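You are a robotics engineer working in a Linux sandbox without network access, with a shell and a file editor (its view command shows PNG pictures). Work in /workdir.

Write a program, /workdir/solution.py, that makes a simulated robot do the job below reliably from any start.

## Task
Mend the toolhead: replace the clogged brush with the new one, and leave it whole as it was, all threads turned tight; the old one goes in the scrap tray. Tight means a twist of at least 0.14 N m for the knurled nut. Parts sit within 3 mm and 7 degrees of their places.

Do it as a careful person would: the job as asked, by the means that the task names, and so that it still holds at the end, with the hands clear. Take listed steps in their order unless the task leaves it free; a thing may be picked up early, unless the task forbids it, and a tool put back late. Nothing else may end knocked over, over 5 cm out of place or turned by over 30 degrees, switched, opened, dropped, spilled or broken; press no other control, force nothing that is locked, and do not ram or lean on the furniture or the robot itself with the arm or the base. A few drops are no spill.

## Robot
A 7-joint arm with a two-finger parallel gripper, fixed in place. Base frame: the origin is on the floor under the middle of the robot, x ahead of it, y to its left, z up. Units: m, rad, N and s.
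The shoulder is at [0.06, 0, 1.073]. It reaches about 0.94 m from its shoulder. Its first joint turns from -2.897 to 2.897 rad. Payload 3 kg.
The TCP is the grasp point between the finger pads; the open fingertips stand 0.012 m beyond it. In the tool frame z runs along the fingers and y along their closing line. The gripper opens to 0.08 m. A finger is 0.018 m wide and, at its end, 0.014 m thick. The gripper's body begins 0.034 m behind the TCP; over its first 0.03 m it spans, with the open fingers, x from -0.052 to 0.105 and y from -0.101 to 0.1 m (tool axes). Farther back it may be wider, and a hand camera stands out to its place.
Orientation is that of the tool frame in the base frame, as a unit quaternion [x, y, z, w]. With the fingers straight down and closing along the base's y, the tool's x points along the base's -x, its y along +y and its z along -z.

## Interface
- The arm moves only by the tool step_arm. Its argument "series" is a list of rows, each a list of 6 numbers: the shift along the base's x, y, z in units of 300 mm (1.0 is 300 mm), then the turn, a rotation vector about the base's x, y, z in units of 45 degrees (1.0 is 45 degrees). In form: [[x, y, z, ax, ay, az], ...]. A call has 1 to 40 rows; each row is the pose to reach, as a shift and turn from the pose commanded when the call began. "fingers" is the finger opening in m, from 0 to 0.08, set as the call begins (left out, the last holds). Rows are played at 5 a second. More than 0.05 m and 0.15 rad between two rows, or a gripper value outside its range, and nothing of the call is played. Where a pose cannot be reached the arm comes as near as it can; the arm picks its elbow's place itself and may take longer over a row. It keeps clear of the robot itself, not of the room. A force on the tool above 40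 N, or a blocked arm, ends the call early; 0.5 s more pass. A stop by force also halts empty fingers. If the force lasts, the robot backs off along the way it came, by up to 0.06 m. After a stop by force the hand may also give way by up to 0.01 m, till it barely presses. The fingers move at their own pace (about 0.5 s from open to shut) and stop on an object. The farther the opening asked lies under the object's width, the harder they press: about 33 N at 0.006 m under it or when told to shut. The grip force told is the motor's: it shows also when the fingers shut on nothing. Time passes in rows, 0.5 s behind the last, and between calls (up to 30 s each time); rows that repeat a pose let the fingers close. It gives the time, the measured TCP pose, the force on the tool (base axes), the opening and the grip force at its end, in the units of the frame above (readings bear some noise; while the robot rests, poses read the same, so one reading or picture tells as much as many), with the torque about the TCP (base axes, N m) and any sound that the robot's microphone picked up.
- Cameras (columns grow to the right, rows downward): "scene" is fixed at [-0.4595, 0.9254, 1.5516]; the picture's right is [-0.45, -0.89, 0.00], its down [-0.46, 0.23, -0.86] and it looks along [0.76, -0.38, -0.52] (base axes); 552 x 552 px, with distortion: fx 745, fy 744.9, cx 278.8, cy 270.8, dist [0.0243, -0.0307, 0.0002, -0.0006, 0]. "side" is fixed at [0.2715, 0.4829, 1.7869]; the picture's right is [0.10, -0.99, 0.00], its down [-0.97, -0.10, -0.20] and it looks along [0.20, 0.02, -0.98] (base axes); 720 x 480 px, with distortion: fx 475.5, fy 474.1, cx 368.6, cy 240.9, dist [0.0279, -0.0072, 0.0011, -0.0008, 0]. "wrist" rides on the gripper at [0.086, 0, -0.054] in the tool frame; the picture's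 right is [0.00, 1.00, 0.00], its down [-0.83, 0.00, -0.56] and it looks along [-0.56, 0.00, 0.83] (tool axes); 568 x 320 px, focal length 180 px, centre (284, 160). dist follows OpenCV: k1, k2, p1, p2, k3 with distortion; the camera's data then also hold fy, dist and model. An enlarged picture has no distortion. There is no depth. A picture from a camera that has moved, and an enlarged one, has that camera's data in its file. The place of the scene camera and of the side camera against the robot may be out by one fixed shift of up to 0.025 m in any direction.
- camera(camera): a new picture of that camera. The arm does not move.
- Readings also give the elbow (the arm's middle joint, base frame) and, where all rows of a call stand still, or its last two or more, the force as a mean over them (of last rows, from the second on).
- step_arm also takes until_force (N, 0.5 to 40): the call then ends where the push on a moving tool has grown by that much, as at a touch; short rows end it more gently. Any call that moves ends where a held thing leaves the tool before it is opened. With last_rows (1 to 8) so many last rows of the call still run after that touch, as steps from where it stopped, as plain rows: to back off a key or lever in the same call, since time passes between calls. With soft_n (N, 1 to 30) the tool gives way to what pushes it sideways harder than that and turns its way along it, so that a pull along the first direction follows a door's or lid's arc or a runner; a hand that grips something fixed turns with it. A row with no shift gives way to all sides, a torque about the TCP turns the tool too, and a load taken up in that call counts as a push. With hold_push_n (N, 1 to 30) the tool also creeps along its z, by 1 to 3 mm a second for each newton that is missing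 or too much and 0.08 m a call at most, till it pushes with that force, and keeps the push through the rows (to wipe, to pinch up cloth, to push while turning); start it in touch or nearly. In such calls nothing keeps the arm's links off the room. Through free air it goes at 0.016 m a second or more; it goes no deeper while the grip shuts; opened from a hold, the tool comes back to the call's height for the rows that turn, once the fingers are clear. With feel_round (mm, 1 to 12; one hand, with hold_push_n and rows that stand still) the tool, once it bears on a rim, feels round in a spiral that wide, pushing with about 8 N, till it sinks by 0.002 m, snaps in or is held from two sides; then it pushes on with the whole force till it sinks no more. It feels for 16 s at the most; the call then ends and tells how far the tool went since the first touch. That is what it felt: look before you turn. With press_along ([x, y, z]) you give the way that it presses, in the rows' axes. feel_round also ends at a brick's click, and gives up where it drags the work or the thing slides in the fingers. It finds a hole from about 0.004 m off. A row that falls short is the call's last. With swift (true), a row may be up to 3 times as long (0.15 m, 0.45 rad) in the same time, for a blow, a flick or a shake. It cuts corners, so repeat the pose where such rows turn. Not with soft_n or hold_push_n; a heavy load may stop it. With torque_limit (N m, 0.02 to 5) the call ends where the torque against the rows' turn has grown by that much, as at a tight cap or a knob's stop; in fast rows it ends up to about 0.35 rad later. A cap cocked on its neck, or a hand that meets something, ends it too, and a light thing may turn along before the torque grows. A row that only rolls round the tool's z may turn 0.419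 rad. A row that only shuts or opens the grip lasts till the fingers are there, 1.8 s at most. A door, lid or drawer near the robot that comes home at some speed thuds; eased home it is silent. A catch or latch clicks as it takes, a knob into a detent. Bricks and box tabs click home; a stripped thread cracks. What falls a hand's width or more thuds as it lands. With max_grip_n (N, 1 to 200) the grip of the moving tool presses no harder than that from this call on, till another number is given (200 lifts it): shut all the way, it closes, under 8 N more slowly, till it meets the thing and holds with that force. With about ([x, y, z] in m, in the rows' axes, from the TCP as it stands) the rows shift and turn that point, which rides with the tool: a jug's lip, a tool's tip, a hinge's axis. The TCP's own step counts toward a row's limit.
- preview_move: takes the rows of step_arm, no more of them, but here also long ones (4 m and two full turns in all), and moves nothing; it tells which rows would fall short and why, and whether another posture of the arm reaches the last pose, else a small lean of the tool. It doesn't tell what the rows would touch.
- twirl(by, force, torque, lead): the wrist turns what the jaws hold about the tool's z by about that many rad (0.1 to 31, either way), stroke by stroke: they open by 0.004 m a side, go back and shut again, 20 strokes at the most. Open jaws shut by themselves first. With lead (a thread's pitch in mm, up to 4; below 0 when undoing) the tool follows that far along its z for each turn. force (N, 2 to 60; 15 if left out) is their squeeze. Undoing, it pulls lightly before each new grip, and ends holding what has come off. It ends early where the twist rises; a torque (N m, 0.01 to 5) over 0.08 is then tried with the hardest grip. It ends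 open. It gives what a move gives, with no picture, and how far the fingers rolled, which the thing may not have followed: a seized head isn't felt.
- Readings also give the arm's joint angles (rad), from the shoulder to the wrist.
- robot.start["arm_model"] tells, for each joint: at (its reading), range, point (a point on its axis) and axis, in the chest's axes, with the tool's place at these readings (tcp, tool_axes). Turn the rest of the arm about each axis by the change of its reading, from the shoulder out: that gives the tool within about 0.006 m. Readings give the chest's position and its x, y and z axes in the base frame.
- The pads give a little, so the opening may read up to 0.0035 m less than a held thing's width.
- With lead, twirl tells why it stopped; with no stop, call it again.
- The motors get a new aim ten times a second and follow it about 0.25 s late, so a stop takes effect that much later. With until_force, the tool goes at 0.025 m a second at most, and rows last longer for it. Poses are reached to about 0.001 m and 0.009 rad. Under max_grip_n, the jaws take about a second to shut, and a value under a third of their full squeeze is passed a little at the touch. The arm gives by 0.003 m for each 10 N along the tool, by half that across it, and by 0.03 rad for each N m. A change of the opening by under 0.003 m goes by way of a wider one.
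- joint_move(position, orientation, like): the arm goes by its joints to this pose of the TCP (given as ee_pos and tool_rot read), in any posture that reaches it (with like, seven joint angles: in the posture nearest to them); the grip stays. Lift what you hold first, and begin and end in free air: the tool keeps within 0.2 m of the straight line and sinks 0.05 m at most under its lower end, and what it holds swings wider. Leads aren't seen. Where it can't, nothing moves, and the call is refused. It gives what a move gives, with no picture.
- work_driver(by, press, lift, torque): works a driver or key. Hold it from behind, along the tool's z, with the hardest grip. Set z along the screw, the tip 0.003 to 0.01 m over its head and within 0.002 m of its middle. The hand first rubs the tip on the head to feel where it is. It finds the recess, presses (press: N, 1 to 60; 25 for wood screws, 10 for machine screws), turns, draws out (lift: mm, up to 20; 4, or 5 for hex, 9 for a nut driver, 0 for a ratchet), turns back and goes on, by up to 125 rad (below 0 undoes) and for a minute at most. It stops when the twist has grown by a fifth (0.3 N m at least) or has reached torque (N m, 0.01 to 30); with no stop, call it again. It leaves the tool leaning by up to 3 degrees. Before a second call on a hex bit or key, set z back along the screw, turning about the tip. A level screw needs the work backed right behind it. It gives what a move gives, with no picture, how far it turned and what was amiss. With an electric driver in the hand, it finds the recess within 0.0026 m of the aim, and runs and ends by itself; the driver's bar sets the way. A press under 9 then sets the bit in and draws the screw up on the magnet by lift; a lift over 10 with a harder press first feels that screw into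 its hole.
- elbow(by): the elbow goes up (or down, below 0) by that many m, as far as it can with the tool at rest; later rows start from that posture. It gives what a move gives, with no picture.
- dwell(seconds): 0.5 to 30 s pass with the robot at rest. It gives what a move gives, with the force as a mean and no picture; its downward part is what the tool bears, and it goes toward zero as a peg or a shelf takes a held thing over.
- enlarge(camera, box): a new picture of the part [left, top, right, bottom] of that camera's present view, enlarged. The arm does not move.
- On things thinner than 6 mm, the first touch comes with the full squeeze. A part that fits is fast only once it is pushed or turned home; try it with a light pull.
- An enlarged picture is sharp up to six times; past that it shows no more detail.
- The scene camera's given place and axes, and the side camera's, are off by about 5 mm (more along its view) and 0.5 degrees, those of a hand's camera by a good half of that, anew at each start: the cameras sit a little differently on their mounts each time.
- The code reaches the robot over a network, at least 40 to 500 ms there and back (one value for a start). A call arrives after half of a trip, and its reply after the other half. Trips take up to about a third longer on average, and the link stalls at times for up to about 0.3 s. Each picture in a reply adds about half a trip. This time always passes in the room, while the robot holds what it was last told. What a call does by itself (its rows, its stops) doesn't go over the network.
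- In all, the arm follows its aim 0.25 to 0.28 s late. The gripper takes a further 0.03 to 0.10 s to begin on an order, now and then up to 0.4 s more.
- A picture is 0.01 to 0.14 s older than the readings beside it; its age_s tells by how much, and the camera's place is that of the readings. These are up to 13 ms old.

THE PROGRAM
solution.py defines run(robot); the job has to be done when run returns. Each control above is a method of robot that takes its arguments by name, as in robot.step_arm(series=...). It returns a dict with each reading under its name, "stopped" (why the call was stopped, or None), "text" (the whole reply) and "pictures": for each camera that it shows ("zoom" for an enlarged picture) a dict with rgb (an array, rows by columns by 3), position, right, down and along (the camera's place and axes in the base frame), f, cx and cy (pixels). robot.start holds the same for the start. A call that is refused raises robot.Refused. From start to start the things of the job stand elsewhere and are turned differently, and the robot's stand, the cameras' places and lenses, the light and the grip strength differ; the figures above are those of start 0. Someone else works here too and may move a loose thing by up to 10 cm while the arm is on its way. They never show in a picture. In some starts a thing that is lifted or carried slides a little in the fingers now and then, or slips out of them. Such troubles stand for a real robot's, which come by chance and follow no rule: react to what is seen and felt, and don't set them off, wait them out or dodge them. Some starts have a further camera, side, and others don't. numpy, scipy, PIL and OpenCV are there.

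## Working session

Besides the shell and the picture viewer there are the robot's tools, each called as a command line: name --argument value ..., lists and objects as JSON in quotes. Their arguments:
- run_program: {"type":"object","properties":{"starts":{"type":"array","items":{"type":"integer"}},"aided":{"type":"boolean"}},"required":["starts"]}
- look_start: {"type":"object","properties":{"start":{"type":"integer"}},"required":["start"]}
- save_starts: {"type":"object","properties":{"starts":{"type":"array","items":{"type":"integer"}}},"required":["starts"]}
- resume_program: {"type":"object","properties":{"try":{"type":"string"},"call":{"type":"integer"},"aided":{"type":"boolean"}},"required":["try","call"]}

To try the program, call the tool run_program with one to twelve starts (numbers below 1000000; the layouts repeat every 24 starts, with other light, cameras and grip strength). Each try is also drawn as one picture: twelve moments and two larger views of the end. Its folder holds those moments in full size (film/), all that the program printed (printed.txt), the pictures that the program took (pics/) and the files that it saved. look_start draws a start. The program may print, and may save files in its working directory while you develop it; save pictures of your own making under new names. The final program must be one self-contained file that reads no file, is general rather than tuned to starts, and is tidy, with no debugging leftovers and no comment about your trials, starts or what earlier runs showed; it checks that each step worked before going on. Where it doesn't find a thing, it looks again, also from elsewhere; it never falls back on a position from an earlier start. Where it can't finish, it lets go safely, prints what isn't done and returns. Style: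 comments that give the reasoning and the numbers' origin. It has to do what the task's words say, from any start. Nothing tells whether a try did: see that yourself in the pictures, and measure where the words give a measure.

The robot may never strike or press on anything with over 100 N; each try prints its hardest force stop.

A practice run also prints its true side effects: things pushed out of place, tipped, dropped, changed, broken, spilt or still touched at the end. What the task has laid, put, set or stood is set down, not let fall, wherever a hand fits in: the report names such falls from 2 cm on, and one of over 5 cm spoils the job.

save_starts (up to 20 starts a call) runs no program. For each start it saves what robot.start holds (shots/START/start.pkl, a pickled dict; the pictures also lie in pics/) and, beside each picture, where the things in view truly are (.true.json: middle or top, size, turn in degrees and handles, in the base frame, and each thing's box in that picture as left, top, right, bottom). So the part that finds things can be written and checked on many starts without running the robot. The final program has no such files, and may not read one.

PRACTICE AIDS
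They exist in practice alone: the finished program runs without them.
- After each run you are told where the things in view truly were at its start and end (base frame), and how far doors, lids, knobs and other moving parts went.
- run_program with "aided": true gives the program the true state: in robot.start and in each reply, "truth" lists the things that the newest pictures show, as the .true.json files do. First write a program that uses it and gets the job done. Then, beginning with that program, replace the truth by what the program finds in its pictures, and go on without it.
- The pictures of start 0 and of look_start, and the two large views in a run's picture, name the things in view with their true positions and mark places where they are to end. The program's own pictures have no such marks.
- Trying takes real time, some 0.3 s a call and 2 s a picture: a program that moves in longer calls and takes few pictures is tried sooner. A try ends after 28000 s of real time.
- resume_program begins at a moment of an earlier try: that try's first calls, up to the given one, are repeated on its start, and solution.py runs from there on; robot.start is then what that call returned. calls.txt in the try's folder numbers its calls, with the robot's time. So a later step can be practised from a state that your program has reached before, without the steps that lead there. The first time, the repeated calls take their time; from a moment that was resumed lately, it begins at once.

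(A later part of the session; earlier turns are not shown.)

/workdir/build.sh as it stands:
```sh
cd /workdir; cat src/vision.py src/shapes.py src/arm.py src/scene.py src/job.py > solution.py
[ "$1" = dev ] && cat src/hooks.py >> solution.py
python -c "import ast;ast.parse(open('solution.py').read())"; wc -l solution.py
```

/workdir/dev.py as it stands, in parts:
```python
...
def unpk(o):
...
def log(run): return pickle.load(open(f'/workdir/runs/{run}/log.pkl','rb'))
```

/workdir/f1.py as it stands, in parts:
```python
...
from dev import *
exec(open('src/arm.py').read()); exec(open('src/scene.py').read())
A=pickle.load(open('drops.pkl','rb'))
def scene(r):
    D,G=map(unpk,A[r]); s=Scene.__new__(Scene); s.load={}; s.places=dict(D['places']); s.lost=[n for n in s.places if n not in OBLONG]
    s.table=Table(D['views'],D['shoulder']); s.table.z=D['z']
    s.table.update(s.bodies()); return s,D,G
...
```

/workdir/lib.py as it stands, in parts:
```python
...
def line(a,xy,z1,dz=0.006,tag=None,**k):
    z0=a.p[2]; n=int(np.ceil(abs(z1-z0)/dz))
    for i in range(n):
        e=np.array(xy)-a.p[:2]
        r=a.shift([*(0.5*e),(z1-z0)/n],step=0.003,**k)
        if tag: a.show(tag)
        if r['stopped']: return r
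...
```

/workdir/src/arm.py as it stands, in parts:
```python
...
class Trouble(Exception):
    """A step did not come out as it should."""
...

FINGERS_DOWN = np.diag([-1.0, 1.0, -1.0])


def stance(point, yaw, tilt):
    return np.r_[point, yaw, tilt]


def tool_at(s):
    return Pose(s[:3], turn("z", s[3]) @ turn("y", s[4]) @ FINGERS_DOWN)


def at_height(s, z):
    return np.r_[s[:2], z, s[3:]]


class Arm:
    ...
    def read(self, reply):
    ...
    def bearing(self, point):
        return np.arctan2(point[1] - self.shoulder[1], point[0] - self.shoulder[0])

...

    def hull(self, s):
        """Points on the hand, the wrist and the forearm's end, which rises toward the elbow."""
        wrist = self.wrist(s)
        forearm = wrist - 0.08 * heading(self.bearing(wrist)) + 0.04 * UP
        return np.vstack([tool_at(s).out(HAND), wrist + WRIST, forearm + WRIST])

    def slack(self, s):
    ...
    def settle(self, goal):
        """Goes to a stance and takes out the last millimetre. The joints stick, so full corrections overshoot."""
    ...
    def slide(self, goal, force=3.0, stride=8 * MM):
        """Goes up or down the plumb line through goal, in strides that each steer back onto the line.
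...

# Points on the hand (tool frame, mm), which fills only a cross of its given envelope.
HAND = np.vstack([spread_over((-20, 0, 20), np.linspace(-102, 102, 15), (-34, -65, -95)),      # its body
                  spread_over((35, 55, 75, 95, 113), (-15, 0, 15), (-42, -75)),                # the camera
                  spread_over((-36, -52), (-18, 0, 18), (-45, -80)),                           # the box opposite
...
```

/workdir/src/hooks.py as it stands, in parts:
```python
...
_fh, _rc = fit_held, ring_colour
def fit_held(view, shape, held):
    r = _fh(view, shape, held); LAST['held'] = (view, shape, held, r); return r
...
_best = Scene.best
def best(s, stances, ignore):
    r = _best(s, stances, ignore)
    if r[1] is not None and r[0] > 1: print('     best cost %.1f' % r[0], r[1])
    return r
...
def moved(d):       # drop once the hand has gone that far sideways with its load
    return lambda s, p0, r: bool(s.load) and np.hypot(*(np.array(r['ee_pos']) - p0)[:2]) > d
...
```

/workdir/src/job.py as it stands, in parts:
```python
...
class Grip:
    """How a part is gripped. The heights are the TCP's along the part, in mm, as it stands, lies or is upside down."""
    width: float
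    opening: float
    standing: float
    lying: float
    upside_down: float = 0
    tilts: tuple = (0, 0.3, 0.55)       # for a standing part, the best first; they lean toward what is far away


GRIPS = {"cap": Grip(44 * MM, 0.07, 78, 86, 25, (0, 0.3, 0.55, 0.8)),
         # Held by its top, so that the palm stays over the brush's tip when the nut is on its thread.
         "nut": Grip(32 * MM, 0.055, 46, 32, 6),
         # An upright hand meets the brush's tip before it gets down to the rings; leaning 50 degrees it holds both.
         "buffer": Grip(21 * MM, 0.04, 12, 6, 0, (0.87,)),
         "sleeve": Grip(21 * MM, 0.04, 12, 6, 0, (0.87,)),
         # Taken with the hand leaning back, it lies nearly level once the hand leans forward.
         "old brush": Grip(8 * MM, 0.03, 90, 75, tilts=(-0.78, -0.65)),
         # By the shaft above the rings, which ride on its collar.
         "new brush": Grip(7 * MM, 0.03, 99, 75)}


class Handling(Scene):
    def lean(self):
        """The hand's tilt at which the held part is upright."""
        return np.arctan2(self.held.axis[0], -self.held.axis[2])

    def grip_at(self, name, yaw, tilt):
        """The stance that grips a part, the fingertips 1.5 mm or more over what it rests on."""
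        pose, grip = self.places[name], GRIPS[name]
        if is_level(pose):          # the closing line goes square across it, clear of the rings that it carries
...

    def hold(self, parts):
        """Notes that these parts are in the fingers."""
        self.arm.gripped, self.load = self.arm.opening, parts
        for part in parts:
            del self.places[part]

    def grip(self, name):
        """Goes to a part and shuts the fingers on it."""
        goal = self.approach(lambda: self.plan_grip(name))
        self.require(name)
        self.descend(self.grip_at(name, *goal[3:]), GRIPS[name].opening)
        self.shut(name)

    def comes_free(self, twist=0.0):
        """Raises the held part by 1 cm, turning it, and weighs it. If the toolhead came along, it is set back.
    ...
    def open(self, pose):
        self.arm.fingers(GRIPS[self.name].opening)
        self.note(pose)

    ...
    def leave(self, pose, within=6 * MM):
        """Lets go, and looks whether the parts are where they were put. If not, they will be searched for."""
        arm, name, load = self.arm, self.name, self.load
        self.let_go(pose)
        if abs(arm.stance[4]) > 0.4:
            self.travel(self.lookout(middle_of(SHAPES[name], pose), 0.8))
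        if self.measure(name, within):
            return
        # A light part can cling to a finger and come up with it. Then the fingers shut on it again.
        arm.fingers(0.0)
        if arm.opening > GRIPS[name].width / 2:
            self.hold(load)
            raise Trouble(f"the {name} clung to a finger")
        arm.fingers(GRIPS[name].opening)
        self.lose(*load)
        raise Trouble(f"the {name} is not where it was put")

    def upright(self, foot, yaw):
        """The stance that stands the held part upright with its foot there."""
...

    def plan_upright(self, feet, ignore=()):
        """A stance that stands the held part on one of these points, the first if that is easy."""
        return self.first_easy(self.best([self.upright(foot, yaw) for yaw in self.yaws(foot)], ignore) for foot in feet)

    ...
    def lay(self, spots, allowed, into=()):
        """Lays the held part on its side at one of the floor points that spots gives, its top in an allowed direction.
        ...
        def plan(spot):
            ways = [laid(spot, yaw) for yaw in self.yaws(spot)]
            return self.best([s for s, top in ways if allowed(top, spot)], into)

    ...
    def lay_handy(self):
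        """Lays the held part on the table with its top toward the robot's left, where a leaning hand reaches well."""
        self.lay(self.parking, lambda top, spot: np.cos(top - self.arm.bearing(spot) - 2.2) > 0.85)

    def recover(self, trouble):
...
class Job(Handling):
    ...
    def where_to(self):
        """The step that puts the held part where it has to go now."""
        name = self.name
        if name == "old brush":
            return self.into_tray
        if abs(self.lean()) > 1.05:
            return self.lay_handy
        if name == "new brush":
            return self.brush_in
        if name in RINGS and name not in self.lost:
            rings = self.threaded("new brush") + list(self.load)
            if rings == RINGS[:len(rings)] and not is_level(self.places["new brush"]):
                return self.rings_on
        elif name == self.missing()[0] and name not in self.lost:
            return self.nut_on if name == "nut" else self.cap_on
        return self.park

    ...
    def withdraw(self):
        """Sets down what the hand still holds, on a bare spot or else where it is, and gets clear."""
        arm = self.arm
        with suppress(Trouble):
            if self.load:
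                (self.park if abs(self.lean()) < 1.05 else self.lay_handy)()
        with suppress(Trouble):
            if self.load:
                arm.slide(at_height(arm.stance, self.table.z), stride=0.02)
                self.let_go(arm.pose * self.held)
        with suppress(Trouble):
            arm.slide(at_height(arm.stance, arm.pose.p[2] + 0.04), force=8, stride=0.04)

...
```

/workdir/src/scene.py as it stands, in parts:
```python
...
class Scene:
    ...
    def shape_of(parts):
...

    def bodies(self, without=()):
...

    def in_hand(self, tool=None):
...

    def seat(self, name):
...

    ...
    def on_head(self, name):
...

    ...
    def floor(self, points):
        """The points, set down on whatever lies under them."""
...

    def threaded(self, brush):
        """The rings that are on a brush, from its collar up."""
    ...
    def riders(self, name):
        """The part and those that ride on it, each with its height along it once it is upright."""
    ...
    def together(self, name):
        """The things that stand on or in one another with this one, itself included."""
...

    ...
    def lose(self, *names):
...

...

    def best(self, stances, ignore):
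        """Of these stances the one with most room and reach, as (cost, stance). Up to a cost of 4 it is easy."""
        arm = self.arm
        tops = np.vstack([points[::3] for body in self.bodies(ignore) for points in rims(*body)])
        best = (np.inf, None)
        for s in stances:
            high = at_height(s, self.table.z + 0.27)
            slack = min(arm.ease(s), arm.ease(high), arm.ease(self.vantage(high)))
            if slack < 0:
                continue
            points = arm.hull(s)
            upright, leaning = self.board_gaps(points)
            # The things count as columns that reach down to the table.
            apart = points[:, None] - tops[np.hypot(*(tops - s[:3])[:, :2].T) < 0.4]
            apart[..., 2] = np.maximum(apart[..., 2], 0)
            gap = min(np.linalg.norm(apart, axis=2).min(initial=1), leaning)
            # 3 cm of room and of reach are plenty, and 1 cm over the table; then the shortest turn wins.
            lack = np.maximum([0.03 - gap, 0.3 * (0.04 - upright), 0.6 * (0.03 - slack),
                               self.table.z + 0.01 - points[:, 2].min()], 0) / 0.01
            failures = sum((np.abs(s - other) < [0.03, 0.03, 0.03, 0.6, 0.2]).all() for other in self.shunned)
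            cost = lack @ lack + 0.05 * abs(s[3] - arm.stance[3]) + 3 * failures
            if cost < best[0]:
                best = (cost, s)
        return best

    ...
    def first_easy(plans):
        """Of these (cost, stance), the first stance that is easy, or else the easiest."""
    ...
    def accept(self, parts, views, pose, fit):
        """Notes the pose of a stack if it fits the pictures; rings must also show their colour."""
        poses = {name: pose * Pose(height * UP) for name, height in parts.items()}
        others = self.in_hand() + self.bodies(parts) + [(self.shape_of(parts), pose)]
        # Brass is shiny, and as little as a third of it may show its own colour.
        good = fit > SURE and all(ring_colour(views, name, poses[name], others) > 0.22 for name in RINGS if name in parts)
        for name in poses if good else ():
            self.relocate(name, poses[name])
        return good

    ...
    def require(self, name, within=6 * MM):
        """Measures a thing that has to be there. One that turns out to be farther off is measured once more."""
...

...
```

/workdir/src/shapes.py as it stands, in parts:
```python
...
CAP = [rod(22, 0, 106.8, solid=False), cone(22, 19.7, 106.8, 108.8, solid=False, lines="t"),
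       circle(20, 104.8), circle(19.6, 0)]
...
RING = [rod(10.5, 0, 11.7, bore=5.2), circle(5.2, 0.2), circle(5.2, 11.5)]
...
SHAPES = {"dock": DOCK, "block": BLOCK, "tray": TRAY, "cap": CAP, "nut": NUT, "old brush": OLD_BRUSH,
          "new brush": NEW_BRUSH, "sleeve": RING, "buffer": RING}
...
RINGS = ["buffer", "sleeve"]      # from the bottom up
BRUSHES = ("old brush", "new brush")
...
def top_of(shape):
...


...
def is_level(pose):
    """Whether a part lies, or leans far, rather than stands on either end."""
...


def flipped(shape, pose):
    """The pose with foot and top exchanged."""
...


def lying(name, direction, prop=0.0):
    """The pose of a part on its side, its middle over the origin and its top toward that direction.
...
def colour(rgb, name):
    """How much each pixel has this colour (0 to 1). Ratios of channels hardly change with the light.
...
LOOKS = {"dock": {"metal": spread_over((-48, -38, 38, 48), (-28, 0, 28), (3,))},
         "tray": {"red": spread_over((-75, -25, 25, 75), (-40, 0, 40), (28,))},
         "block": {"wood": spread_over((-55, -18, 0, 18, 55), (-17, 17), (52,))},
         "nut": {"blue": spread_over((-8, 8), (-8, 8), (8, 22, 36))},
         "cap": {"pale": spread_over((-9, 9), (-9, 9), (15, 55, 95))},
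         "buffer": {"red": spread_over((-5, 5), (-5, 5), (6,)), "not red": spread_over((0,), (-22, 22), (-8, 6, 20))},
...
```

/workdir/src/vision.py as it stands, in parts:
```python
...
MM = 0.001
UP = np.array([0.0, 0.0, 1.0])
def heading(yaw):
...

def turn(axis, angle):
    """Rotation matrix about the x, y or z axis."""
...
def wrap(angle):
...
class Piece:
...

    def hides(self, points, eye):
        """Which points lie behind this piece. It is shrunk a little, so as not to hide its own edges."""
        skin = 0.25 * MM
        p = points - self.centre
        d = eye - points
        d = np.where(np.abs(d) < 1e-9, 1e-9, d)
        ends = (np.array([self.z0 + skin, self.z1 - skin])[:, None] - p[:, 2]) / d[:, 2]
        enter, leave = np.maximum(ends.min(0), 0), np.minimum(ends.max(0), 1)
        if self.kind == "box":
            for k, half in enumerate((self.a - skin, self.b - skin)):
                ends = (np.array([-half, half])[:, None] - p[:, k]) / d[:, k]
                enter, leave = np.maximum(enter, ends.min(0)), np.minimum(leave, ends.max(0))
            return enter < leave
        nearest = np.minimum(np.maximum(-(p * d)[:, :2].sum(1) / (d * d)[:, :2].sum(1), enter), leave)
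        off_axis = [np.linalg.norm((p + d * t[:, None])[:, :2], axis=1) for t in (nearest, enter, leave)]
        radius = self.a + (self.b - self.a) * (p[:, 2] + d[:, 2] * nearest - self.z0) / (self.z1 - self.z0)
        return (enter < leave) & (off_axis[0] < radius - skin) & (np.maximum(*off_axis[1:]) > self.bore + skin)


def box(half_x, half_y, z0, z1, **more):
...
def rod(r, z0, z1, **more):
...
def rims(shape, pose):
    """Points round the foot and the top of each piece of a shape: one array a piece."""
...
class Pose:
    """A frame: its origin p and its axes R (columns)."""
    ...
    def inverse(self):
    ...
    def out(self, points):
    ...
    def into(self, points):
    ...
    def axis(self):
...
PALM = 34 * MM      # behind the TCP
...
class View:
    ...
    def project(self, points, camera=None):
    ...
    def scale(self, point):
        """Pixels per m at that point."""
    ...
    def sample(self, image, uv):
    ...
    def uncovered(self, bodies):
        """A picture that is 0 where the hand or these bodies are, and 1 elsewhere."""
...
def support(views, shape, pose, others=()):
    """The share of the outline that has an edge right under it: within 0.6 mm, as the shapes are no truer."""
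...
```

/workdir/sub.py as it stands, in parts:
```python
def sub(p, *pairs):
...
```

```bash
cd /workdir; cat dev.py; cat /tmp/m2.py; nproc
```

```text
import pickle,sys,numpy as np,cv2,json
sys.path.insert(0,'/workdir/src')
from vision import *
np.set_printoptions(precision=4, suppress=True, linewidth=200)
def data(s): return pickle.load(open(f'/workdir/runs/017_start{s}/data.pkl','rb'))
def loadpic(path):
    j=json.load(open(path[:-4]+'.json')); j['rgb']=cv2.imread(path)[:,:,::-1].copy(); return j
def draw(view,items,k=2,others=(),crop=None):
    im=cv2.resize(np.clip(view.rgb,0,255).astype('u1'),None,fx=k,fy=k,interpolation=cv2.INTER_CUBIC)
    for n,(shape,pose) in enumerate(items):
        _,_,uv,_,_=outline(view,shape,pose,others)
        for p in uv: cv2.circle(im,tuple(np.round(((p+.5)*k-.5)*16).astype(int)),14,[(255,255,0),(255,0,255),(0,255,0),(0,255,255)][n%4],-1,cv2.LINE_AA,4)
    return im
def sheet(ims,cols,out='/tmp/v/a.png'):
    h=max(i.shape[0] for i in ims); w=max(i.shape[1] for i in ims)
    M=np.zeros((h*((len(ims)+cols-1)//cols),w*cols,3),'u1')
    for n,i in enumerate(ims): M[n//cols*h:n//cols*h+i.shape[0],n%cols*w:n%cols*w+i.shape[1]]=i
    cv2.imwrite(out,M[:,:,::-1])
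exec(open('/workdir/src/shapes.py').read())
def unpk(o):
    if isinstance(o,tuple) and o and isinstance(o[0],str):
        if o[0]=='view':
            v=View(o[1],o[2],np.zeros(6)); v.camera=Pose(o[3],o[4]); v.no=o[5]; return v
        if o[0]=='pose': return Pose(o[1],o[2])
        if o[0]=='piece': p=rod(1,0,1); p.__dict__.update(o[1]); return p
    if isinstance(o,list): return [unpk(x) for x in o]
    if isinstance(o,dict): return {k:unpk(v) for k,v in o.items()}
    return o
def log(run): return pickle.load(open(f'/workdir/runs/{run}/log.pkl','rb'))
import sys,re,glob; sys.path.insert(0,'/workdir')
from dev import *
for f in ('arm','scene','job'): exec(open('src/%s.py'%f).read())
T=pickle.load(open('tables.pkl','rb')); ims=[]
for run,e in T.items():
    views,z,sh,places=unpk(e[2]); t=Table(views,sh); t.z=z; t.update([(SHAPES[n],p) for n,p in places.items()])
    j=Job.__new__(Job); a=j.arm=Arm.__new__(Arm); a.shoulder=np.array(sh); a.opening=.04; a.gripped=None
    j.table=t; j.places=dict(places); j.lost=[]; j.load={}; j.shunned=[]
    a.stance=stance(places['dock'].p+.3*UP,a.bearing(places['dock'].p)+3.1,.3); a.pose=tool_at(a.stance)
    im=np.zeros(t.bare.shape+(3,),'u1'); im[t.top]=(60,60,60); im[t.bare]=(40,120,120); im[t.to_tall<0]+=np.array((90,0,0),'u1')
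    k=1.5; im=cv2.resize(im,None,fx=k,fy=k,interpolation=cv2.INTER_NEAREST)
    px=lambda p: tuple(((np.asarray(p)[:2]-t.corner)/t.CELL*k).astype(int)[::-1].tolist())
    for n,p in places.items():
        for pts in rims(SHAPES[n],p): cv2.polylines(im,[cv2.convexHull(np.array([px(q) for q in pts],'i4'))],True,(255,255,255))
    out=[]
    def moves(goal,col):
        pts=[a.stance[:3].copy()]
        def mv(s,pace=0): a.stance=np.array(s); a.pose=tool_at(s); pts.append(a.stance[:3].copy())
        a.move=mv; j.travel(goal)
        if col: cv2.polylines(im,[np.array([px(p) for p in pts],'i4')],False,col)
        return min(t.at(t.to_edge,p) for p in pts)
    def best_cost(f):
        cs=[]; b=Scene.best
        def spy(s,st,ig): r=b(s,st,ig); cs.append(r[0]); return r
        Scene.best=spy; r=f(); Scene.best=b; return r,cs
    for name in ('cap','nut'):
        s=j.plan_grip(name) if name=='cap' else j.nut_stance(j.yaws(j.places['dock'].p)[-2])
        a.stance=s; a.pose=tool_at(s); j.held=a.pose.inverse()*j.places[name]; j.hold({name:0.0}); a.stance=j.aloft(s); a.pose=tool_at(a.stance)
        g=j.plan_upright(j.parking()); spot=j.floor((tool_at(g)*j.held).p[None])[0]
        g,cs=best_cost(lambda: j.plan_upright([spot]))
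        e0=moves(j.vantage(g),(255,255,0) if name=='cap' else (120,120,255))
        cv2.circle(im,px(spot),6 if name=='cap' else 5,(255,255,0) if name=='cap' else (80,80,255),2)
        j.note(Pose(spot)); out.append('%s tilt %.1f r %.2f edge %.2f/%.2f cost %.1f'%(name,s[4],np.hypot(*(spot-sh)[:2]),t.at(t.to_edge,spot),e0,cs[0]))
    for name in ('buffer','old brush','new brush','nut','cap'):
        s,cs=best_cost(lambda: j.plan_grip(name)); out.append('%s %s'%(name[:3],np.round(min(cs),1)))
    print(run[4:],'dock edge %.2f'%t.at(t.to_edge,places['dock'].p),' | '.join(out))
    cv2.circle(im,px(sh),6,(255,0,255),-1)
    im=im[int(215*k):int(470*k),int(190*k):int(460*k)][::-1,::-1].copy(); cv2.putText(im,run[4:],(5,20),0,.6,(255,255,255)); ims.append(im)
sheet(ims,4)
2
```

```bash
cd /workdir && cat > /tmp/c1.py <<'E'
import sys,glob,os; sys.path.insert(0,'/workdir')
from dev import *
import vision
rows=[]
for f in sorted(glob.glob('runs/0[23][189]_start*/log.pkl')):
    run=f.split('/')[1]
    if run<'028': continue
    for e in log(run):
        if e[0]=='measure' and e[1]=='cap':
            views,old,P,sup,others,parts=unpk(e[2]); t=e[3].get('storage cap')
            if not t or 'centre' not in t: continue
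            others=[tuple(o) for o in others]
            err=np.linalg.norm(P.out([0,0,.0545])-t['centre'])
            s=[]
            for E in (.035,.025,.018,.012):
                vision.EDGE=E; s.append(support(views,CAP,P,others))
            vision.EDGE=.035
            inn=P.out(LOOKS['cap']['pale']); 
            pale=np.mean([v.sample(colour(v.rgb,'pale'),v.project(inn)[None]).mean() for v in views])
            rows.append((run,views[0].no,len(views),err,P.p[2],*s,pale))
pickle.dump(rows,open('/tmp/c1.pkl','wb'))
A=np.array([r[3:] for r in rows]); good=A[:,0]<.004
print(good.sum(),(~good).sum())
for r in sorted([r for r in rows if r[3]<.004],key=lambda r:r[5])[:16]: print('T',r[:3],np.round(r[3:],3))
for r in sorted([r for r in rows if r[3]>=.004],key=lambda r:-r[7])[:22]: print('F',r[:3],np.round(r[3:],3))
E
python /tmp/c1.py
```

```text
137 64
T ('031_start98', 55, 1) [0.002 0.741 0.392 0.439 0.477 0.517 1.   ]
T ('029_start55', 55, 1) [0.002 0.741 0.512 0.572 0.612 0.646 1.   ]
T ('029_start55', 436, 1) [0.001 0.795 0.519 0.549 0.569 0.586 0.463]
T ('031_start98', 367, 1) [0.002 0.738 0.523 0.586 0.634 0.679 1.   ]
T ('031_start98', 65, 2) [0.002 0.738 0.55  0.608 0.651 0.688 1.   ]
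T ('029_start55', 339, 1) [0.002 0.741 0.551 0.609 0.658 0.697 0.972]
T ('031_start77', 55, 1) [0.002 0.74  0.553 0.611 0.651 0.684 1.   ]
T ('029_start55', 433, 1) [0.002 0.795 0.553 0.579 0.599 0.616 0.329]
T ('031_start79', 355, 1) [0.001 0.74  0.565 0.624 0.665 0.697 1.   ]
T ('029_start55', 370, 2) [0.001 0.762 0.566 0.634 0.683 0.724 1.   ]
T ('029_start51', 465, 1) [0.001 0.794 0.569 0.613 0.646 0.676 0.576]
T ('029_start56', 457, 1) [0.001 0.793 0.572 0.595 0.614 0.627 0.451]
T ('029_start56', 23, 1) [0.001 0.793 0.578 0.615 0.64  0.663 0.644]
T ('028_start49', 327, 1) [0.001 0.74  0.579 0.633 0.677 0.713 1.   ]
T ('028_start35', 56, 1) [0.001 0.74  0.579 0.621 0.653 0.683 1.   ]
T ('031_start79', 60, 1) [0.001 0.74  0.579 0.64  0.684 0.721 1.   ]
F ('031_start76', 66, 2) [0.883 0.759 0.384 0.42  0.459 0.513 0.833]
F ('028_start28', 81, 2) [0.978 0.769 0.379 0.412 0.447 0.5   0.705]
F ('028_start28', 81, 2) [0.966 0.764 0.368 0.403 0.445 0.503 0.81 ]
F ('028_start28', 57, 2) [0.887 0.762 0.343 0.384 0.425 0.48  0.875]
F ('028_start34', 249, 2) [0.903 0.761 0.351 0.382 0.42  0.473 0.837]
F ('028_start28', 62, 2) [0.976 0.768 0.343 0.378 0.417 0.481 0.789]
F ('028_start28', 76, 2) [0.895 0.771 0.314 0.364 0.414 0.477 0.75 ]
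F ('031_start76', 128, 2) [0.908 0.763 0.331 0.371 0.413 0.47  0.685]
F ('028_start34', 293, 2) [0.911 0.762 0.344 0.376 0.412 0.46  0.871]
F ('028_start34', 137, 2) [0.904 0.761 0.347 0.377 0.41  0.46  0.836]
F ('028_start34', 77, 2) [0.91  0.762 0.338 0.372 0.408 0.456 0.87 ]
F ('031_start76', 118, 2) [0.995 0.769 0.333 0.368 0.407 0.462 0.917]
F ('028_start34', 282, 2) [0.909 0.76  0.334 0.369 0.405 0.456 0.878]
F ('028_start34', 214, 2) [0.911 0.761 0.336 0.369 0.405 0.453 0.914]
F ('028_start34', 293, 2) [0.912 0.761 0.337 0.369 0.403 0.45  0.917]
F ('028_start34', 195, 2) [0.903 0.76  0.339 0.367 0.399 0.447 0.848]
F ('028_start28', 99, 2) [0.99  0.764 0.325 0.36  0.399 0.453 0.667]
F ('028_start34', 77, 2) [0.914 0.766 0.326 0.361 0.399 0.449 0.833]
F ('028_start28', 62, 2) [0.974 0.77  0.328 0.361 0.398 0.453 0.75 ]
F ('031_start76', 142, 2) [0.992 0.768 0.327 0.359 0.397 0.453 0.917]
F ('028_start34', 282, 2) [0.91  0.761 0.324 0.358 0.397 0.449 0.87 ]
F ('028_start34', 204, 2) [0.91  0.761 0.313 0.351 0.393 0.45  0.879]
```

```bash
cd /workdir && cat > /tmp/c2.py <<'E'
import sys,glob,os; sys.path.insert(0,'/workdir')
from dev import *
rows=[]
def stands_out(views,pose,others):
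    out=[]
    for view in views:
        shown=view.uncovered(others)
        inside=(1-view.uncovered([(CAP,pose)]))*shown
        away=ndimage.distance_transform_edt(inside==0)/view.scale(pose.p)
        rim=shown*(away>2*MM)*(away<8*MM)
        pale=colour(view.rgb,'pale')
        out.append((pale*inside).sum()/(inside.sum()+1)-(pale*rim).sum()/(rim.sum()+1))
    return np.mean(out)
for f in sorted(glob.glob('runs/0[23][189]_start*/log.pkl')):
    run=f.split('/')[1]
    if run<'028': continue
    for e in log(run):
        if e[0]=='measure' and e[1]=='cap':
            views,old,P,sup,others,parts=unpk(e[2]); t=e[3].get('storage cap')
            if not t or 'centre' not in t: continue
            others=[tuple(o) for o in others]
            err=np.linalg.norm(P.out([0,0,.0545])-t['centre'])
            rows.append((run,views[0].no,len(views),err,P.p[2],support(views,CAP,P,others),support(views,CAP[:1],P,others),support(views,CAP[:2],P,others),stands_out(views,P,others)))
for r in sorted([r for r in rows if r[3]<.004],key=lambda r:r[5])[:16]: print('T',r[:3],np.round(r[3:],3))
for r in sorted([r for r in rows if r[3]>=.004],key=lambda r:-r[5])[:6]: print('F',r[:3],np.round(r[3:],3))
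F=np.array([r[3:] for r in rows if r[3]>=.004]); T=np.array([r[3:] for r in rows if r[3]<.004]); print(F.max(0)); print(T.min(0)); print(np.sort(T[T[:,1]<.77][:,-1])[:10])
E
python /tmp/c2.py
```

```text
T ('031_start98', 55, 1) [0.002 0.741 0.392 0.43  0.453 0.708]
T ('029_start55', 55, 1) [0.002 0.741 0.512 0.486 0.528 0.962]
T ('029_start55', 436, 1) [0.001 0.795 0.519 0.554 0.504 0.509]
T ('031_start98', 367, 1) [0.002 0.738 0.523 0.639 0.544 0.892]
T ('031_start98', 65, 2) [0.002 0.738 0.55  0.65  0.589 0.875]
T ('029_start55', 339, 1) [0.002 0.741 0.551 0.612 0.577 0.954]
T ('031_start77', 55, 1) [0.002 0.74  0.553 0.644 0.57  0.979]
T ('029_start55', 433, 1) [0.002 0.795 0.553 0.529 0.565 0.353]
T ('031_start79', 355, 1) [0.001 0.74  0.565 0.605 0.599 0.944]
T ('029_start55', 370, 2) [0.001 0.762 0.566 0.632 0.632 0.888]
T ('029_start51', 465, 1) [0.001 0.794 0.569 0.633 0.643 0.981]
T ('029_start56', 457, 1) [0.001 0.793 0.572 0.7   0.598 0.71 ]
T ('029_start56', 23, 1) [0.001 0.793 0.578 0.741 0.678 0.756]
T ('028_start49', 327, 1) [0.001 0.74  0.579 0.612 0.608 0.741]
T ('028_start35', 56, 1) [0.001 0.74  0.579 0.717 0.629 0.707]
T ('031_start79', 60, 1) [0.001 0.74  0.579 0.691 0.578 0.978]
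F ('031_start76', 66, 2) [ 0.883  0.759  0.384  0.435  0.42  -0.066]
F ('028_start28', 81, 2) [ 0.978  0.769  0.379  0.396  0.369 -0.054]
F ('028_start28', 81, 2) [0.966 0.764 0.368 0.301 0.341 0.205]
F ('028_start34', 249, 2) [0.903 0.761 0.351 0.41  0.412 0.001]
F ('028_start34', 137, 2) [0.904 0.761 0.347 0.394 0.381 0.001]
F ('028_start34', 293, 2) [0.911 0.762 0.344 0.446 0.391 0.021]
[0.9998 0.7724 0.3842 0.446  0.4196 0.4627]
[0.0002 0.7378 0.3915 0.43   0.4525 0.0574]
[0.5089 0.6922 0.7067 0.7079 0.7291 0.7415 0.7432 0.796  0.8016 0.8127]
```

```bash
cd /workdir && cat >> /tmp/c2.py <<'E'
print('comb T',np.sort(T[:,2]+.3*np.maximum(T[:,-1],0))[:8]); print('comb F',np.sort(F[:,2]+.3*np.maximum(F[:,-1],0))[-8:])
print([ (r[:3],np.round(r[3:],3)) for r in rows if r[3]>=.004 and r[-1]>.3])
E
python /tmp/c2.py | tail -3
```

```text
comb T [0.6039 0.6588 0.6715 0.7271 0.7619 0.7725 0.7744 0.7854]
comb F [0.3674 0.3707 0.3792 0.384  0.3842 0.4295 0.4665 0.4814]
[(('028_start28', 62, 2), array([0.976, 0.768, 0.343, 0.429, 0.393, 0.463])), (('028_start28', 62, 2), array([0.974, 0.77 , 0.328, 0.39 , 0.366, 0.461]))]
```

```bash
cd /workdir && cat sub.py && python - <<'E'
from sub import sub
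sub('src/vision.py',
('''    def hides(self, points, eye):''','''    def gaps(self, points):
        """How far each point is from the piece, taken as a box or a rod; 0 inside it."""
        p = np.abs(points - self.centre - (self.z0 + self.z1) / 2 * UP)
        across = p[:, :2] - [self.a, self.b] if self.kind == "box" else np.hypot(p[:, :1], p[:, 1:2]) - self.a
        return np.linalg.norm(np.maximum(np.c_[across, p[:, 2] - (self.z1 - self.z0) / 2], 0), axis=1)

    def hides(self, points, eye):'''))
sub('src/shapes.py',
('''def fit_held(view, shape, held):''','''def paleness(views, pose, others):
    """How much more the cap's colour shows within its outline than 2 to 8 mm round it (0 to 1)."""
    contrasts = []
    for view in views:
        shown, pale = view.uncovered(others), colour(view.rgb, "pale")
        inside = shown * (1 - view.uncovered([(CAP, pose)]))
        away = ndimage.distance_transform_edt(inside == 0) / view.scale(pose.p)
        around = shown * (away > 2 * MM) * (away < 8 * MM)
        contrasts.append((pale * inside).sum() / (inside.sum() + 1) - (pale * around).sum() / (around.sum() + 1))
    return max(np.mean(contrasts), 0)


def fit_held(view, shape, held):'''))
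s=open('src/arm.py').read()
i=s.index('\n\n# Points on the hand (tool frame')
s=s[:i]
open('src/arm.py','w').write(s)
sub('src/arm.py',
('''FINGERS_DOWN = np.diag([-1.0, 1.0, -1.0])
''','''FINGERS_DOWN = np.diag([-1.0, 1.0, -1.0])

# The hand in the tool frame fills only a cross of its given envelope: its body, the camera, a box opposite that,
# and farther back a guide handle and the flange.
HAND = [box(20, 102, -95, -34), box(47, 15, -75, -42, x=66), box(16, 18, -80, -45, x=-36),
        box(22, 22, -150, -115, x=-62, y=-62), rod(60, -270, -100)]
# The wrist is about a ball of 80 mm radius.
WRIST = [rod(76, -30, 40), rod(60, -55, -30), rod(35, -75, -55)]
'''),
('''    def hull(self, s):
        """Points on the hand, the wrist and the forearm's end, which rises toward the elbow."""
        wrist = self.wrist(s)
        forearm = wrist - 0.08 * heading(self.bearing(wrist)) + 0.04 * UP
        return np.vstack([tool_at(s).out(HAND), wrist + WRIST, forearm + WRIST])
''','''    def bodies(self, s, opening=0.07):
        """The hand with the room between its fingers, the wrist, and the forearm's end, which rises toward the elbow."""
        wrist, half = self.wrist(s), opening / MM / 2
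        forearm = wrist - 0.08 * heading(self.bearing(wrist)) + 0.04 * UP
        fingers = [box(9, half + 14, -12, 12), box(9, half + 28, -34, -12)]
        return [(HAND + fingers, tool_at(s)), (WRIST, Pose(wrist)), (WRIST, Pose(forearm))]

    def hull(self, s):
        return np.vstack([points for body in self.bodies(s) for points in rims(*body)])
'''))
sub('src/scene.py',
('''    def best(self, stances, ignore):
        """Of these stances the one with most room and reach, as (cost, stance). Up to a cost of 4 it is easy."""
        arm = self.arm
        tops = np.vstack([points[::3] for body in self.bodies(ignore) for points in rims(*body)])
        best = (np.inf, None)
''','''    def obstacles(self, ignore):
        """Points on the things. The hand comes from above, so each counts as a column down to the table."""
        tops = np.vstack([points for body in self.bodies(ignore) for points in rims(*body)])
        tops = np.unique(np.round(tops / (2 * MM)), axis=0) * 2 * MM
        points = np.vstack([tops - depth * UP for depth in np.arange(0, 0.17, 0.012)])
        return points[points[:, 2] > self.table.z]

    def best(self, stances, ignore, opening=0.07):
        """Of these stances the one with most room and reach, as (cost, stance). Up to a cost of 2 it is easy."""
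        arm, things = self.arm, self.obstacles(ignore)
        best = (np.inf, None)
'''),
('''            # The things count as columns that reach down to the table.
            apart = points[:, None] - tops[np.hypot(*(tops - s[:3])[:, :2].T) < 0.4]
            apart[..., 2] = np.maximum(apart[..., 2], 0)
            gap = min(np.linalg.norm(apart, axis=2).min(initial=1), leaning)
            # 3 cm of room and of reach are plenty, and 1 cm over the table; then the shortest turn wins.
            lack = np.maximum([0.03 - gap, 0.3 * (0.04 - upright), 0.6 * (0.03 - slack),
                               self.table.z + 0.01 - points[:, 2].min()], 0) / 0.01
            failures = sum((np.abs(s - other) < [0.03, 0.03, 0.03, 0.6, 0.2]).all() for other in self.shunned)
            cost = lack @ lack + 0.05 * abs(s[3] - arm.stance[3]) + 3 * failures
''','''            gap = min(piece.gaps(near).min(initial=1) for shape, pose in arm.bodies(s, opening)
                      for near in [pose.into(things[np.linalg.norm(things - pose.p, axis=1) < 0.3])] for piece in shape)
            height = points[:, 2].min() - self.table.z
            # 3 cm of room and of reach are plenty, and 1 cm over the table; then the shortest turn wins.
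            lack = np.maximum([0.03 - min(gap, leaning), 0.3 * (0.04 - upright), 0.6 * (0.03 - slack), 0.01 - height], 0)
            failures = sum((np.abs(s - other) < [0.03, 0.03, 0.03, 0.6, 0.2]).all() for other in self.shunned)
            touches = gap < 2 * MM or height < 0
            cost = lack @ lack / 0.01 ** 2 + 0.05 * abs(s[3] - arm.stance[3]) + 3 * failures + 20 * touches
'''),
('''        others = self.in_hand() + self.bodies(parts) + [(self.shape_of(parts), pose)]
        # Brass''','''        others = self.in_hand() + self.bodies(parts)
        if "cap" in parts:      # its edges are faint, so its colour has a say
            fit += 0.3 * paleness(views, pose, others)
        others.append((self.shape_of(parts), pose))
        # Brass'''),
('''        """Notes the pose of a stack if it fits the pictures; rings must also show their colour."""''',
 '''        """Notes the pose of a stack if it fits the pictures, in outline and where need be in colour."""'''))
sub('src/job.py',
('''    width: float
    opening: float
''','''    width: float
'''),
('Grip(44 * MM, 0.07, ','Grip(44 * MM, '),('Grip(32 * MM, 0.055, ','Grip(32 * MM, '),
('"buffer": Grip(21 * MM, 0.04, ','"buffer": Grip(21 * MM, '),('"sleeve": Grip(21 * MM, 0.04, ','"sleeve": Grip(21 * MM, '),
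('Grip(8 * MM, 0.03, ','Grip(8 * MM, '),('Grip(7 * MM, 0.03, ','Grip(7 * MM, '))
s=open('src/job.py').read()
i=s.index('class Handling(Scene):'); j=s.index('    def hold(self, parts):')
s=s[:i]+'''def opened(width):
    """The opening that leaves 12 mm on each side of a thing that wide."""
    return min(width + 24 * MM, 0.08)


def askew(pose, yaw):
    """How far a part that lies is turned from the way in which the hand looks, either end first."""
    return wrap(2 * (np.arctan2(pose.axis[1], pose.axis[0]) - yaw)) / 2 if is_level(pose) else 0.0


def span(name, skew):
    """A part's width between fingers that are that far askew to it; they cover 30 mm of its length at most."""
    width, length, skew = GRIPS[name].width, top_of(SHAPES[name]), abs(skew)
    return min(width * np.cos(skew) + length * np.sin(skew), width / np.cos(skew) + 30 * MM * np.tan(skew))


class Handling(Scene):
    def lean(self):
        """The hand's tilt at which the held part is upright."""
        return np.arctan2(self.held.axis[0], -self.held.axis[2])

    def can_stand(self):
        """Whether the hand can lean far enough to stand its load upright, and holds it squarely."""
        return abs(self.lean()) < 1.05 and abs(self.held.axis[1]) < 0.2

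    def grip_at(self, name, pose, yaw, tilt):
        """The stance that grips a part in that pose, the fingertips 1.5 mm or more over what it rests on."""
        grip, length, skew = GRIPS[name], top_of(SHAPES[name]) / MM, askew(pose, yaw)
        if is_level(pose):          # clear of the rings that it carries
            height = grip.lying + 12 * len(self.threaded(name))
            if name not in BRUSHES and heading(yaw) @ pose.axis < 0:      # near the end that the hand leans to
                height = length - height
            if abs(skew) < 0.22:
                yaw += skew
            elif length < 50:       # else the fingers would slide off a corner
                height = length / 2
        elif pose.axis[2] > 0:      # no deeper than leaves 3 mm between the palm and the part's top
            depth = (PALM - 3 * MM - grip.width / 2 * abs(np.sin(tilt))) / np.cos(tilt)
            height = max(grip.standing, length - depth / MM)
        else:
            height = grip.upside_down
        point = pose.out(height * MM * UP)
        lowest = self.floor(point[None])[0, 2] + (1.5 + 12 * np.cos(tilt) + 9 * abs(np.sin(tilt))) * MM
        return stance([*point[:2], max(point[2], lowest)], yaw, tilt)

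    def lying_grip(self, name, pose, tilt, turns, ignore=()):
        """The best grip on a part that lies, with the hand looking one of these turns away from its top."""
        top, limits = np.arctan2(pose.axis[1], pose.axis[0]), self.yaws(pose.p)
        yaws = np.add.outer(turns, top + 2 * np.pi * np.arange(-1, 2)).ravel()
        stances = [self.grip_at(name, pose, yaw, tilt) for yaw in yaws if limits[0] <= yaw <= limits[-1]]
        return self.best(stances, ignore, opened(span(name, askew(pose, top + turns[0]))))

    def raising_grip(self, name, pose, ignore=()):
        """Leaning 45 degrees toward the top of a part that lies, the hand can stand it up by leaning as far back."""
        return self.lying_grip(name, pose, 0.8, [0, np.pi] if name in RINGS else [0], ignore)

    def any_grips(self, name, pose, ignore):
        """Grips that only serve to lay a part somewhere else; askew ones get at what lies far off or by a wall."""
        for skew in (0, 0.45, 0.9, 1.4):
            for tilt in (0, 0.25, -0.25, 0.5, 0.8) if span(name, skew) < 0.066 else ():
                cost, s = self.lying_grip(name, pose, tilt, [skew, -skew, np.pi + skew, np.pi - skew], ignore)
                yield cost + skew, s

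    def plan_grip(self, name):
        """The best stance to take a part with, such that it can then be put where it belongs."""
        pose, ignore = self.places[name], self.together(name)
        tilts, opening = GRIPS[name].tilts, opened(GRIPS[name].width)
        if is_level(pose):
            cost, s = self.raising_grip(name, pose, ignore)
            return s if cost < 4 and name != "old brush" else self.first_easy(self.any_grips(name, pose, ignore))
        if pose.axis[2] < 0 and name not in RINGS:
            tilts = (-0.6,)       # to be laid on its side first
        elif name in RINGS and not any(name in self.threaded(brush) for brush in BRUSHES):
            tilts = (0.7, 0.3, 0)      # more would bring the hand's body down on the table
        options = []
        for tilt in tilts:
            cost, s = self.best([self.grip_at(name, pose, yaw, tilt) for yaw in self.yaws(pose.p)], ignore, opening)
            if not self.on_head(name):
                point = self.seat(name).out(GRIPS[name].standing * MM * UP)
                cost += self.best([stance(point, yaw, tilt) for yaw in self.yaws(point)], self.together("dock"))[0]
            options.append((cost + 4 * abs(tilt - tilts[0]), s))
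        return min(options, key=lambda option: option[0])[1]

    def descend(self, goal, opening):
        """Comes down to a stance with the fingers that far open."""
        arm = self.arm
        arm.fingers(opening)
        arm.settle(at_height(goal, arm.pose.p[2]))
        if arm.slide(goal, stride=0.02) and arm.pose.p[2] - goal[2] > 4 * MM:
            raise Trouble("the hand met something on its way down")
        arm.settle(at_height(goal, max(goal[2], arm.pose.p[2] - MM)))

    def shut(self, name):
        """Shuts the fingers on a part, and checks its width; the pads give by up to 3.5 mm."""
        arm, pose = self.arm, self.places[name]
        skew = askew(pose, arm.stance[3])
        arm.fingers(0.0)
        if -4 * MM < arm.opening - GRIPS[name].width < 1.5 * MM:
            # The pads have centred it between them and squared it to their closing line.
            self.held = arm.pose.inverse() * Pose(arm.pose.p, turn("z", -skew)) * pose.moved(-arm.pose.p)
            if name in RINGS and self.held.axis[2] > 0:      # a ring is the same either way up
                self.held = flipped(RING, self.held)
            self.held = Pose(self.held.p * [1, 0, 1], tool_at(stance([0, 0, 0], 0, self.lean())).R.T)
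        elif abs(skew) > 0.22 and arm.opening > 8 * MM:
            self.held = arm.pose.inverse() * pose
        else:
            self.lose(name)
            raise Trouble(f"the fingers missed the {name}")
        self.hold(self.riders(name))

'''+s[j:]
open('src/job.py','w').write(s)
sub('src/job.py',
('''        self.require(name)
        self.descend(self.grip_at(name, *goal[3:]), GRIPS[name].opening)
''','''        self.require(name)
        pose = self.places[name]
        goal = self.grip_at(name, pose, *goal[3:])
        self.descend(goal, opened(span(name, askew(pose, goal[3]))))
'''),
('self.arm.fingers(GRIPS[self.name].opening)','self.arm.fingers(opened(max(GRIPS[self.name].width, self.arm.opening)))'),
('arm.fingers(GRIPS[name].opening)','arm.fingers(opened(GRIPS[name].width))'),
('''        return self.first_easy(self.best([self.upright(foot, yaw) for yaw in self.yaws(foot)], ignore) for foot in feet)''',
'''        opening = opened(GRIPS[self.name].width)
        return self.first_easy(self.best([self.upright(foot, yaw) for yaw in self.yaws(foot)], ignore, opening)
                               for foot in feet)'''),
('return self.best([s for s, top in ways if allowed(top, spot)], into)','return self.best([s for s, top in ways if allowed(top, spot)], into, opened(arm.opening))'),
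('''        """Lays the held part on the table with its top toward the robot's left, where a leaning hand reaches well."""
        self.lay(self.parking, lambda top, spot: np.cos(top - self.arm.bearing(spot) - 2.2) > 0.85)
''','''        """Lays the held part on the table such that it can be stood up from there, even if it ends 0.2 rad off."""
        def handy(top, spot):
            poses = (lying(self.name, top + off).moved(spot) for off in (0.2, -0.2))
            return all(self.raising_grip(self.name, pose)[0] < 2 for pose in poses)

        self.lay(self.parking, handy)
'''),
('''        if abs(self.lean()) > 1.05:
            return self.lay_handy''','''        if not self.can_stand():
            return self.lay_handy'''),
('(self.park if abs(self.lean()) < 1.05 else self.lay_handy)()','(self.park if self.can_stand() else self.lay_handy)()'))
sub('src/hooks.py',('def best(s, stances, ignore):\n    r = _best(s, stances, ignore)\n    if r[1] is not None and r[0] > 1:','def best(s, stances, *a):\n    r = _best(s, stances, *a)\n    if r[1] is not None and r[0] > 1 and len(stances) > 2:'))
E
sed -i 's/def spy(s,st,ig): r=b(s,st,ig)/def spy(s,st,*ig): r=b(s,st,*ig)/' /tmp/m2.py; time python /tmp/m2.py; cp -r src /tmp/src_new; rm -rf /tmp/o; mkdir /tmp/o; cp -r old/src_v2d /tmp/o/src; cp tables.pkl /tmp/o; cd /tmp/o; sed 's#/workdir/src#/tmp/o/src#' /workdir/dev.py > dev.py; sed "s#'/workdir'#'/tmp/o'#" /tmp/m2.py > m2.py; time python m2.py
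```

```text
def sub(p, *pairs):
    s=open(p).read()
    for a,b in pairs:
        assert s.count(a)==1,(p,a,s.count(a))
        s=s.replace(a,b)
    open(p,'w').write(s)
start24 dock edge 0.21 cap tilt 0.0 r 0.73 edge 0.22/0.21 cost 0.0 | nut tilt 0.0 r 0.62 edge 0.18/0.18 cost 0.0 | buf 1.0 | old 0.1 | new 0.0 | nut 0.0 | cap 0.0
start27 dock edge 0.21 cap tilt 0.0 r 0.71 edge 0.20/0.20 cost 0.0 | nut tilt 0.0 r 0.71 edge 0.28/0.21 cost 0.0 | buf 0.0 | old 0.0 | new 0.0 | nut 0.0 | cap 0.0
start28 dock edge 0.22 cap tilt 0.3 r 0.77 edge 0.12/0.10 cost 0.0 | nut tilt 0.0 r 0.68 edge 0.12/0.12 cost 0.0 | buf 1.5 | old 0.1 | new 0.0 | nut 0.0 | cap 0.0
start29 dock edge 0.21 cap tilt 0.0 r 0.77 edge 0.14/0.14 cost 0.5 | nut tilt 0.0 r 0.73 edge 0.17/0.17 cost 0.0 | buf 0.0 | old 0.1 | new 0.0 | nut 0.0 | cap 0.0
start30 dock edge 0.21 cap tilt 0.3 r 0.78 edge 0.16/0.13 cost 0.0 | nut tilt 0.0 r 0.65 edge 0.07/0.07 cost 0.0 | buf 0.0 | old 0.1 | new 0.0 | nut 0.0 | cap 0.0
start31 dock edge 0.21 cap tilt 0.0 r 0.74 edge 0.16/0.16 cost 0.0 | nut tilt 0.0 r 0.64 edge 0.12/0.12 cost 0.0 | buf 0.0 | old 0.1 | new 0.0 | nut 0.0 | cap 0.0
start32 dock edge 0.21 cap tilt 0.0 r 0.71 edge 0.18/0.18 cost 0.0 | nut tilt 0.0 r 0.69 edge 0.25/0.21 cost 0.0 | buf 0.0 | old 0.0 | new 0.0 | nut 0.0 | cap 0.0
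start33 dock edge 0.21 cap tilt 0.0 r 0.74 edge 0.18/0.18 cost 0.0 | nut tilt 0.0 r 0.63 edge 0.19/0.19 cost 0.0 | buf 0.0 | old 0.1 | new 0.0 | nut 0.0 | cap 0.0
start34 dock edge 0.21 cap tilt 0.0 r 0.71 edge 0.21/0.21 cost 0.0 | nut tilt 0.0 r 0.52 edge 0.14/0.14 cost 0.0 | buf 0.1 | old 0.0 | new 0.0 | nut 0.0 | cap 0.0
start35 dock edge 0.21 cap tilt 0.0 r 0.77 edge 0.15/0.15 cost 0.5 | nut tilt 0.0 r 0.71 edge 0.18/0.18 cost 0.0 | buf 0.2 | old 0.0 | new 0.0 | nut 0.0 | cap 0.0
start49 dock edge 0.21 cap tilt 0.0 r 0.75 edge 0.15/0.15 cost 0.0 | nut tilt 0.0 r 0.66 edge 0.14/0.14 cost 0.0 | buf 0.0 | old 0.1 | new 0.0 | nut 0.0 | cap 0.0
start50 dock edge 0.21 cap tilt 0.0 r 0.70 edge 0.22/0.21 cost 0.0 | nut tilt 0.0 r 0.63 edge 0.17/0.17 cost 0.0 | buf 0.0 | old 0.0 | new 0.0 | nut 0.0 | cap 0.0
start24 dock edge 0.21 cap tilt 0.0 r 0.73 edge 0.22/0.21 cost 0.0 | nut tilt 0.0 r 0.62 edge 0.18/0.18 cost 0.0 | buf 1.0 | old 0.1 | new 0.0 | nut 0.0 | cap 0.0
start27 dock edge 0.21 cap tilt 0.0 r 0.71 edge 0.20/0.20 cost 0.0 | nut tilt 0.0 r 0.71 edge 0.28/0.21 cost 0.0 | buf 0.0 | old 0.0 | new 0.0 | nut 0.0 | cap 0.0
start28 dock edge 0.22 cap tilt 0.3 r 0.77 edge 0.12/0.10 cost 0.0 | nut tilt 0.0 r 0.68 edge 0.12/0.12 cost 0.0 | buf 1.0 | old 0.1 | new 0.0 | nut 0.0 | cap 0.0
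start29 dock edge 0.21 cap tilt 0.0 r 0.77 edge 0.14/0.14 cost 0.5 | nut tilt 0.0 r 0.73 edge 0.17/0.17 cost 0.0 | buf 0.0 | old 0.1 | new 0.0 | nut 0.0 | cap 0.0
start30 dock edge 0.21 cap tilt 0.3 r 0.78 edge 0.16/0.13 cost 0.0 | nut tilt 0.0 r 0.65 edge 0.07/0.07 cost 0.0 | buf 0.0 | old 0.1 | new 0.0 | nut 0.0 | cap 0.0
start31 dock edge 0.21 cap tilt 0.0 r 0.74 edge 0.16/0.16 cost 0.0 | nut tilt 0.0 r 0.64 edge 0.12/0.12 cost 0.0 | buf 0.0 | old 0.1 | new 0.0 | nut 0.0 | cap 0.0
start32 dock edge 0.21 cap tilt 0.0 r 0.71 edge 0.18/0.18 cost 0.0 | nut tilt 0.0 r 0.69 edge 0.25/0.21 cost 0.0 | buf 0.0 | old 0.0 | new 0.0 | nut 0.0 | cap 0.0
start33 dock edge 0.21 cap tilt 0.0 r 0.74 edge 0.18/0.18 cost 0.0 | nut tilt 0.0 r 0.63 edge 0.19/0.19 cost 0.0 | buf 0.0 | old 0.1 | new 0.0 | nut 0.0 | cap 0.0
start34 dock edge 0.21 cap tilt 0.0 r 0.71 edge 0.21/0.21 cost 0.0 | nut tilt 0.0 r 0.52 edge 0.14/0.14 cost 0.0 | buf 0.1 | old 0.0 | new 0.0 | nut 0.0 | cap 0.0
start35 dock edge 0.21 cap tilt 0.0 r 0.77 edge 0.15/0.15 cost 0.5 | nut tilt 0.0 r 0.71 edge 0.18/0.18 cost 0.0 | buf 0.2 | old 0.0 | new 0.0 | nut 0.0 | cap 0.0
start49 dock edge 0.21 cap tilt 0.0 r 0.75 edge 0.15/0.15 cost 0.0 | nut tilt 0.0 r 0.66 edge 0.14/0.14 cost 0.0 | buf 0.0 | old 0.1 | new 0.0 | nut 0.0 | cap 0.0
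start50 dock edge 0.21 cap tilt 0.0 r 0.70 edge 0.22/0.21 cost 0.0 | nut tilt 0.0 r 0.63 edge 0.17/0.17 cost 0.0 | buf 0.0 | old 0.0 | new 0.0 | nut 0.0 | cap 0.0
real	1m49.027s
user	1m47.573s
sys	0m2.356s

real	3m31.607s
user	3m30.326s
sys	0m2.147s
```

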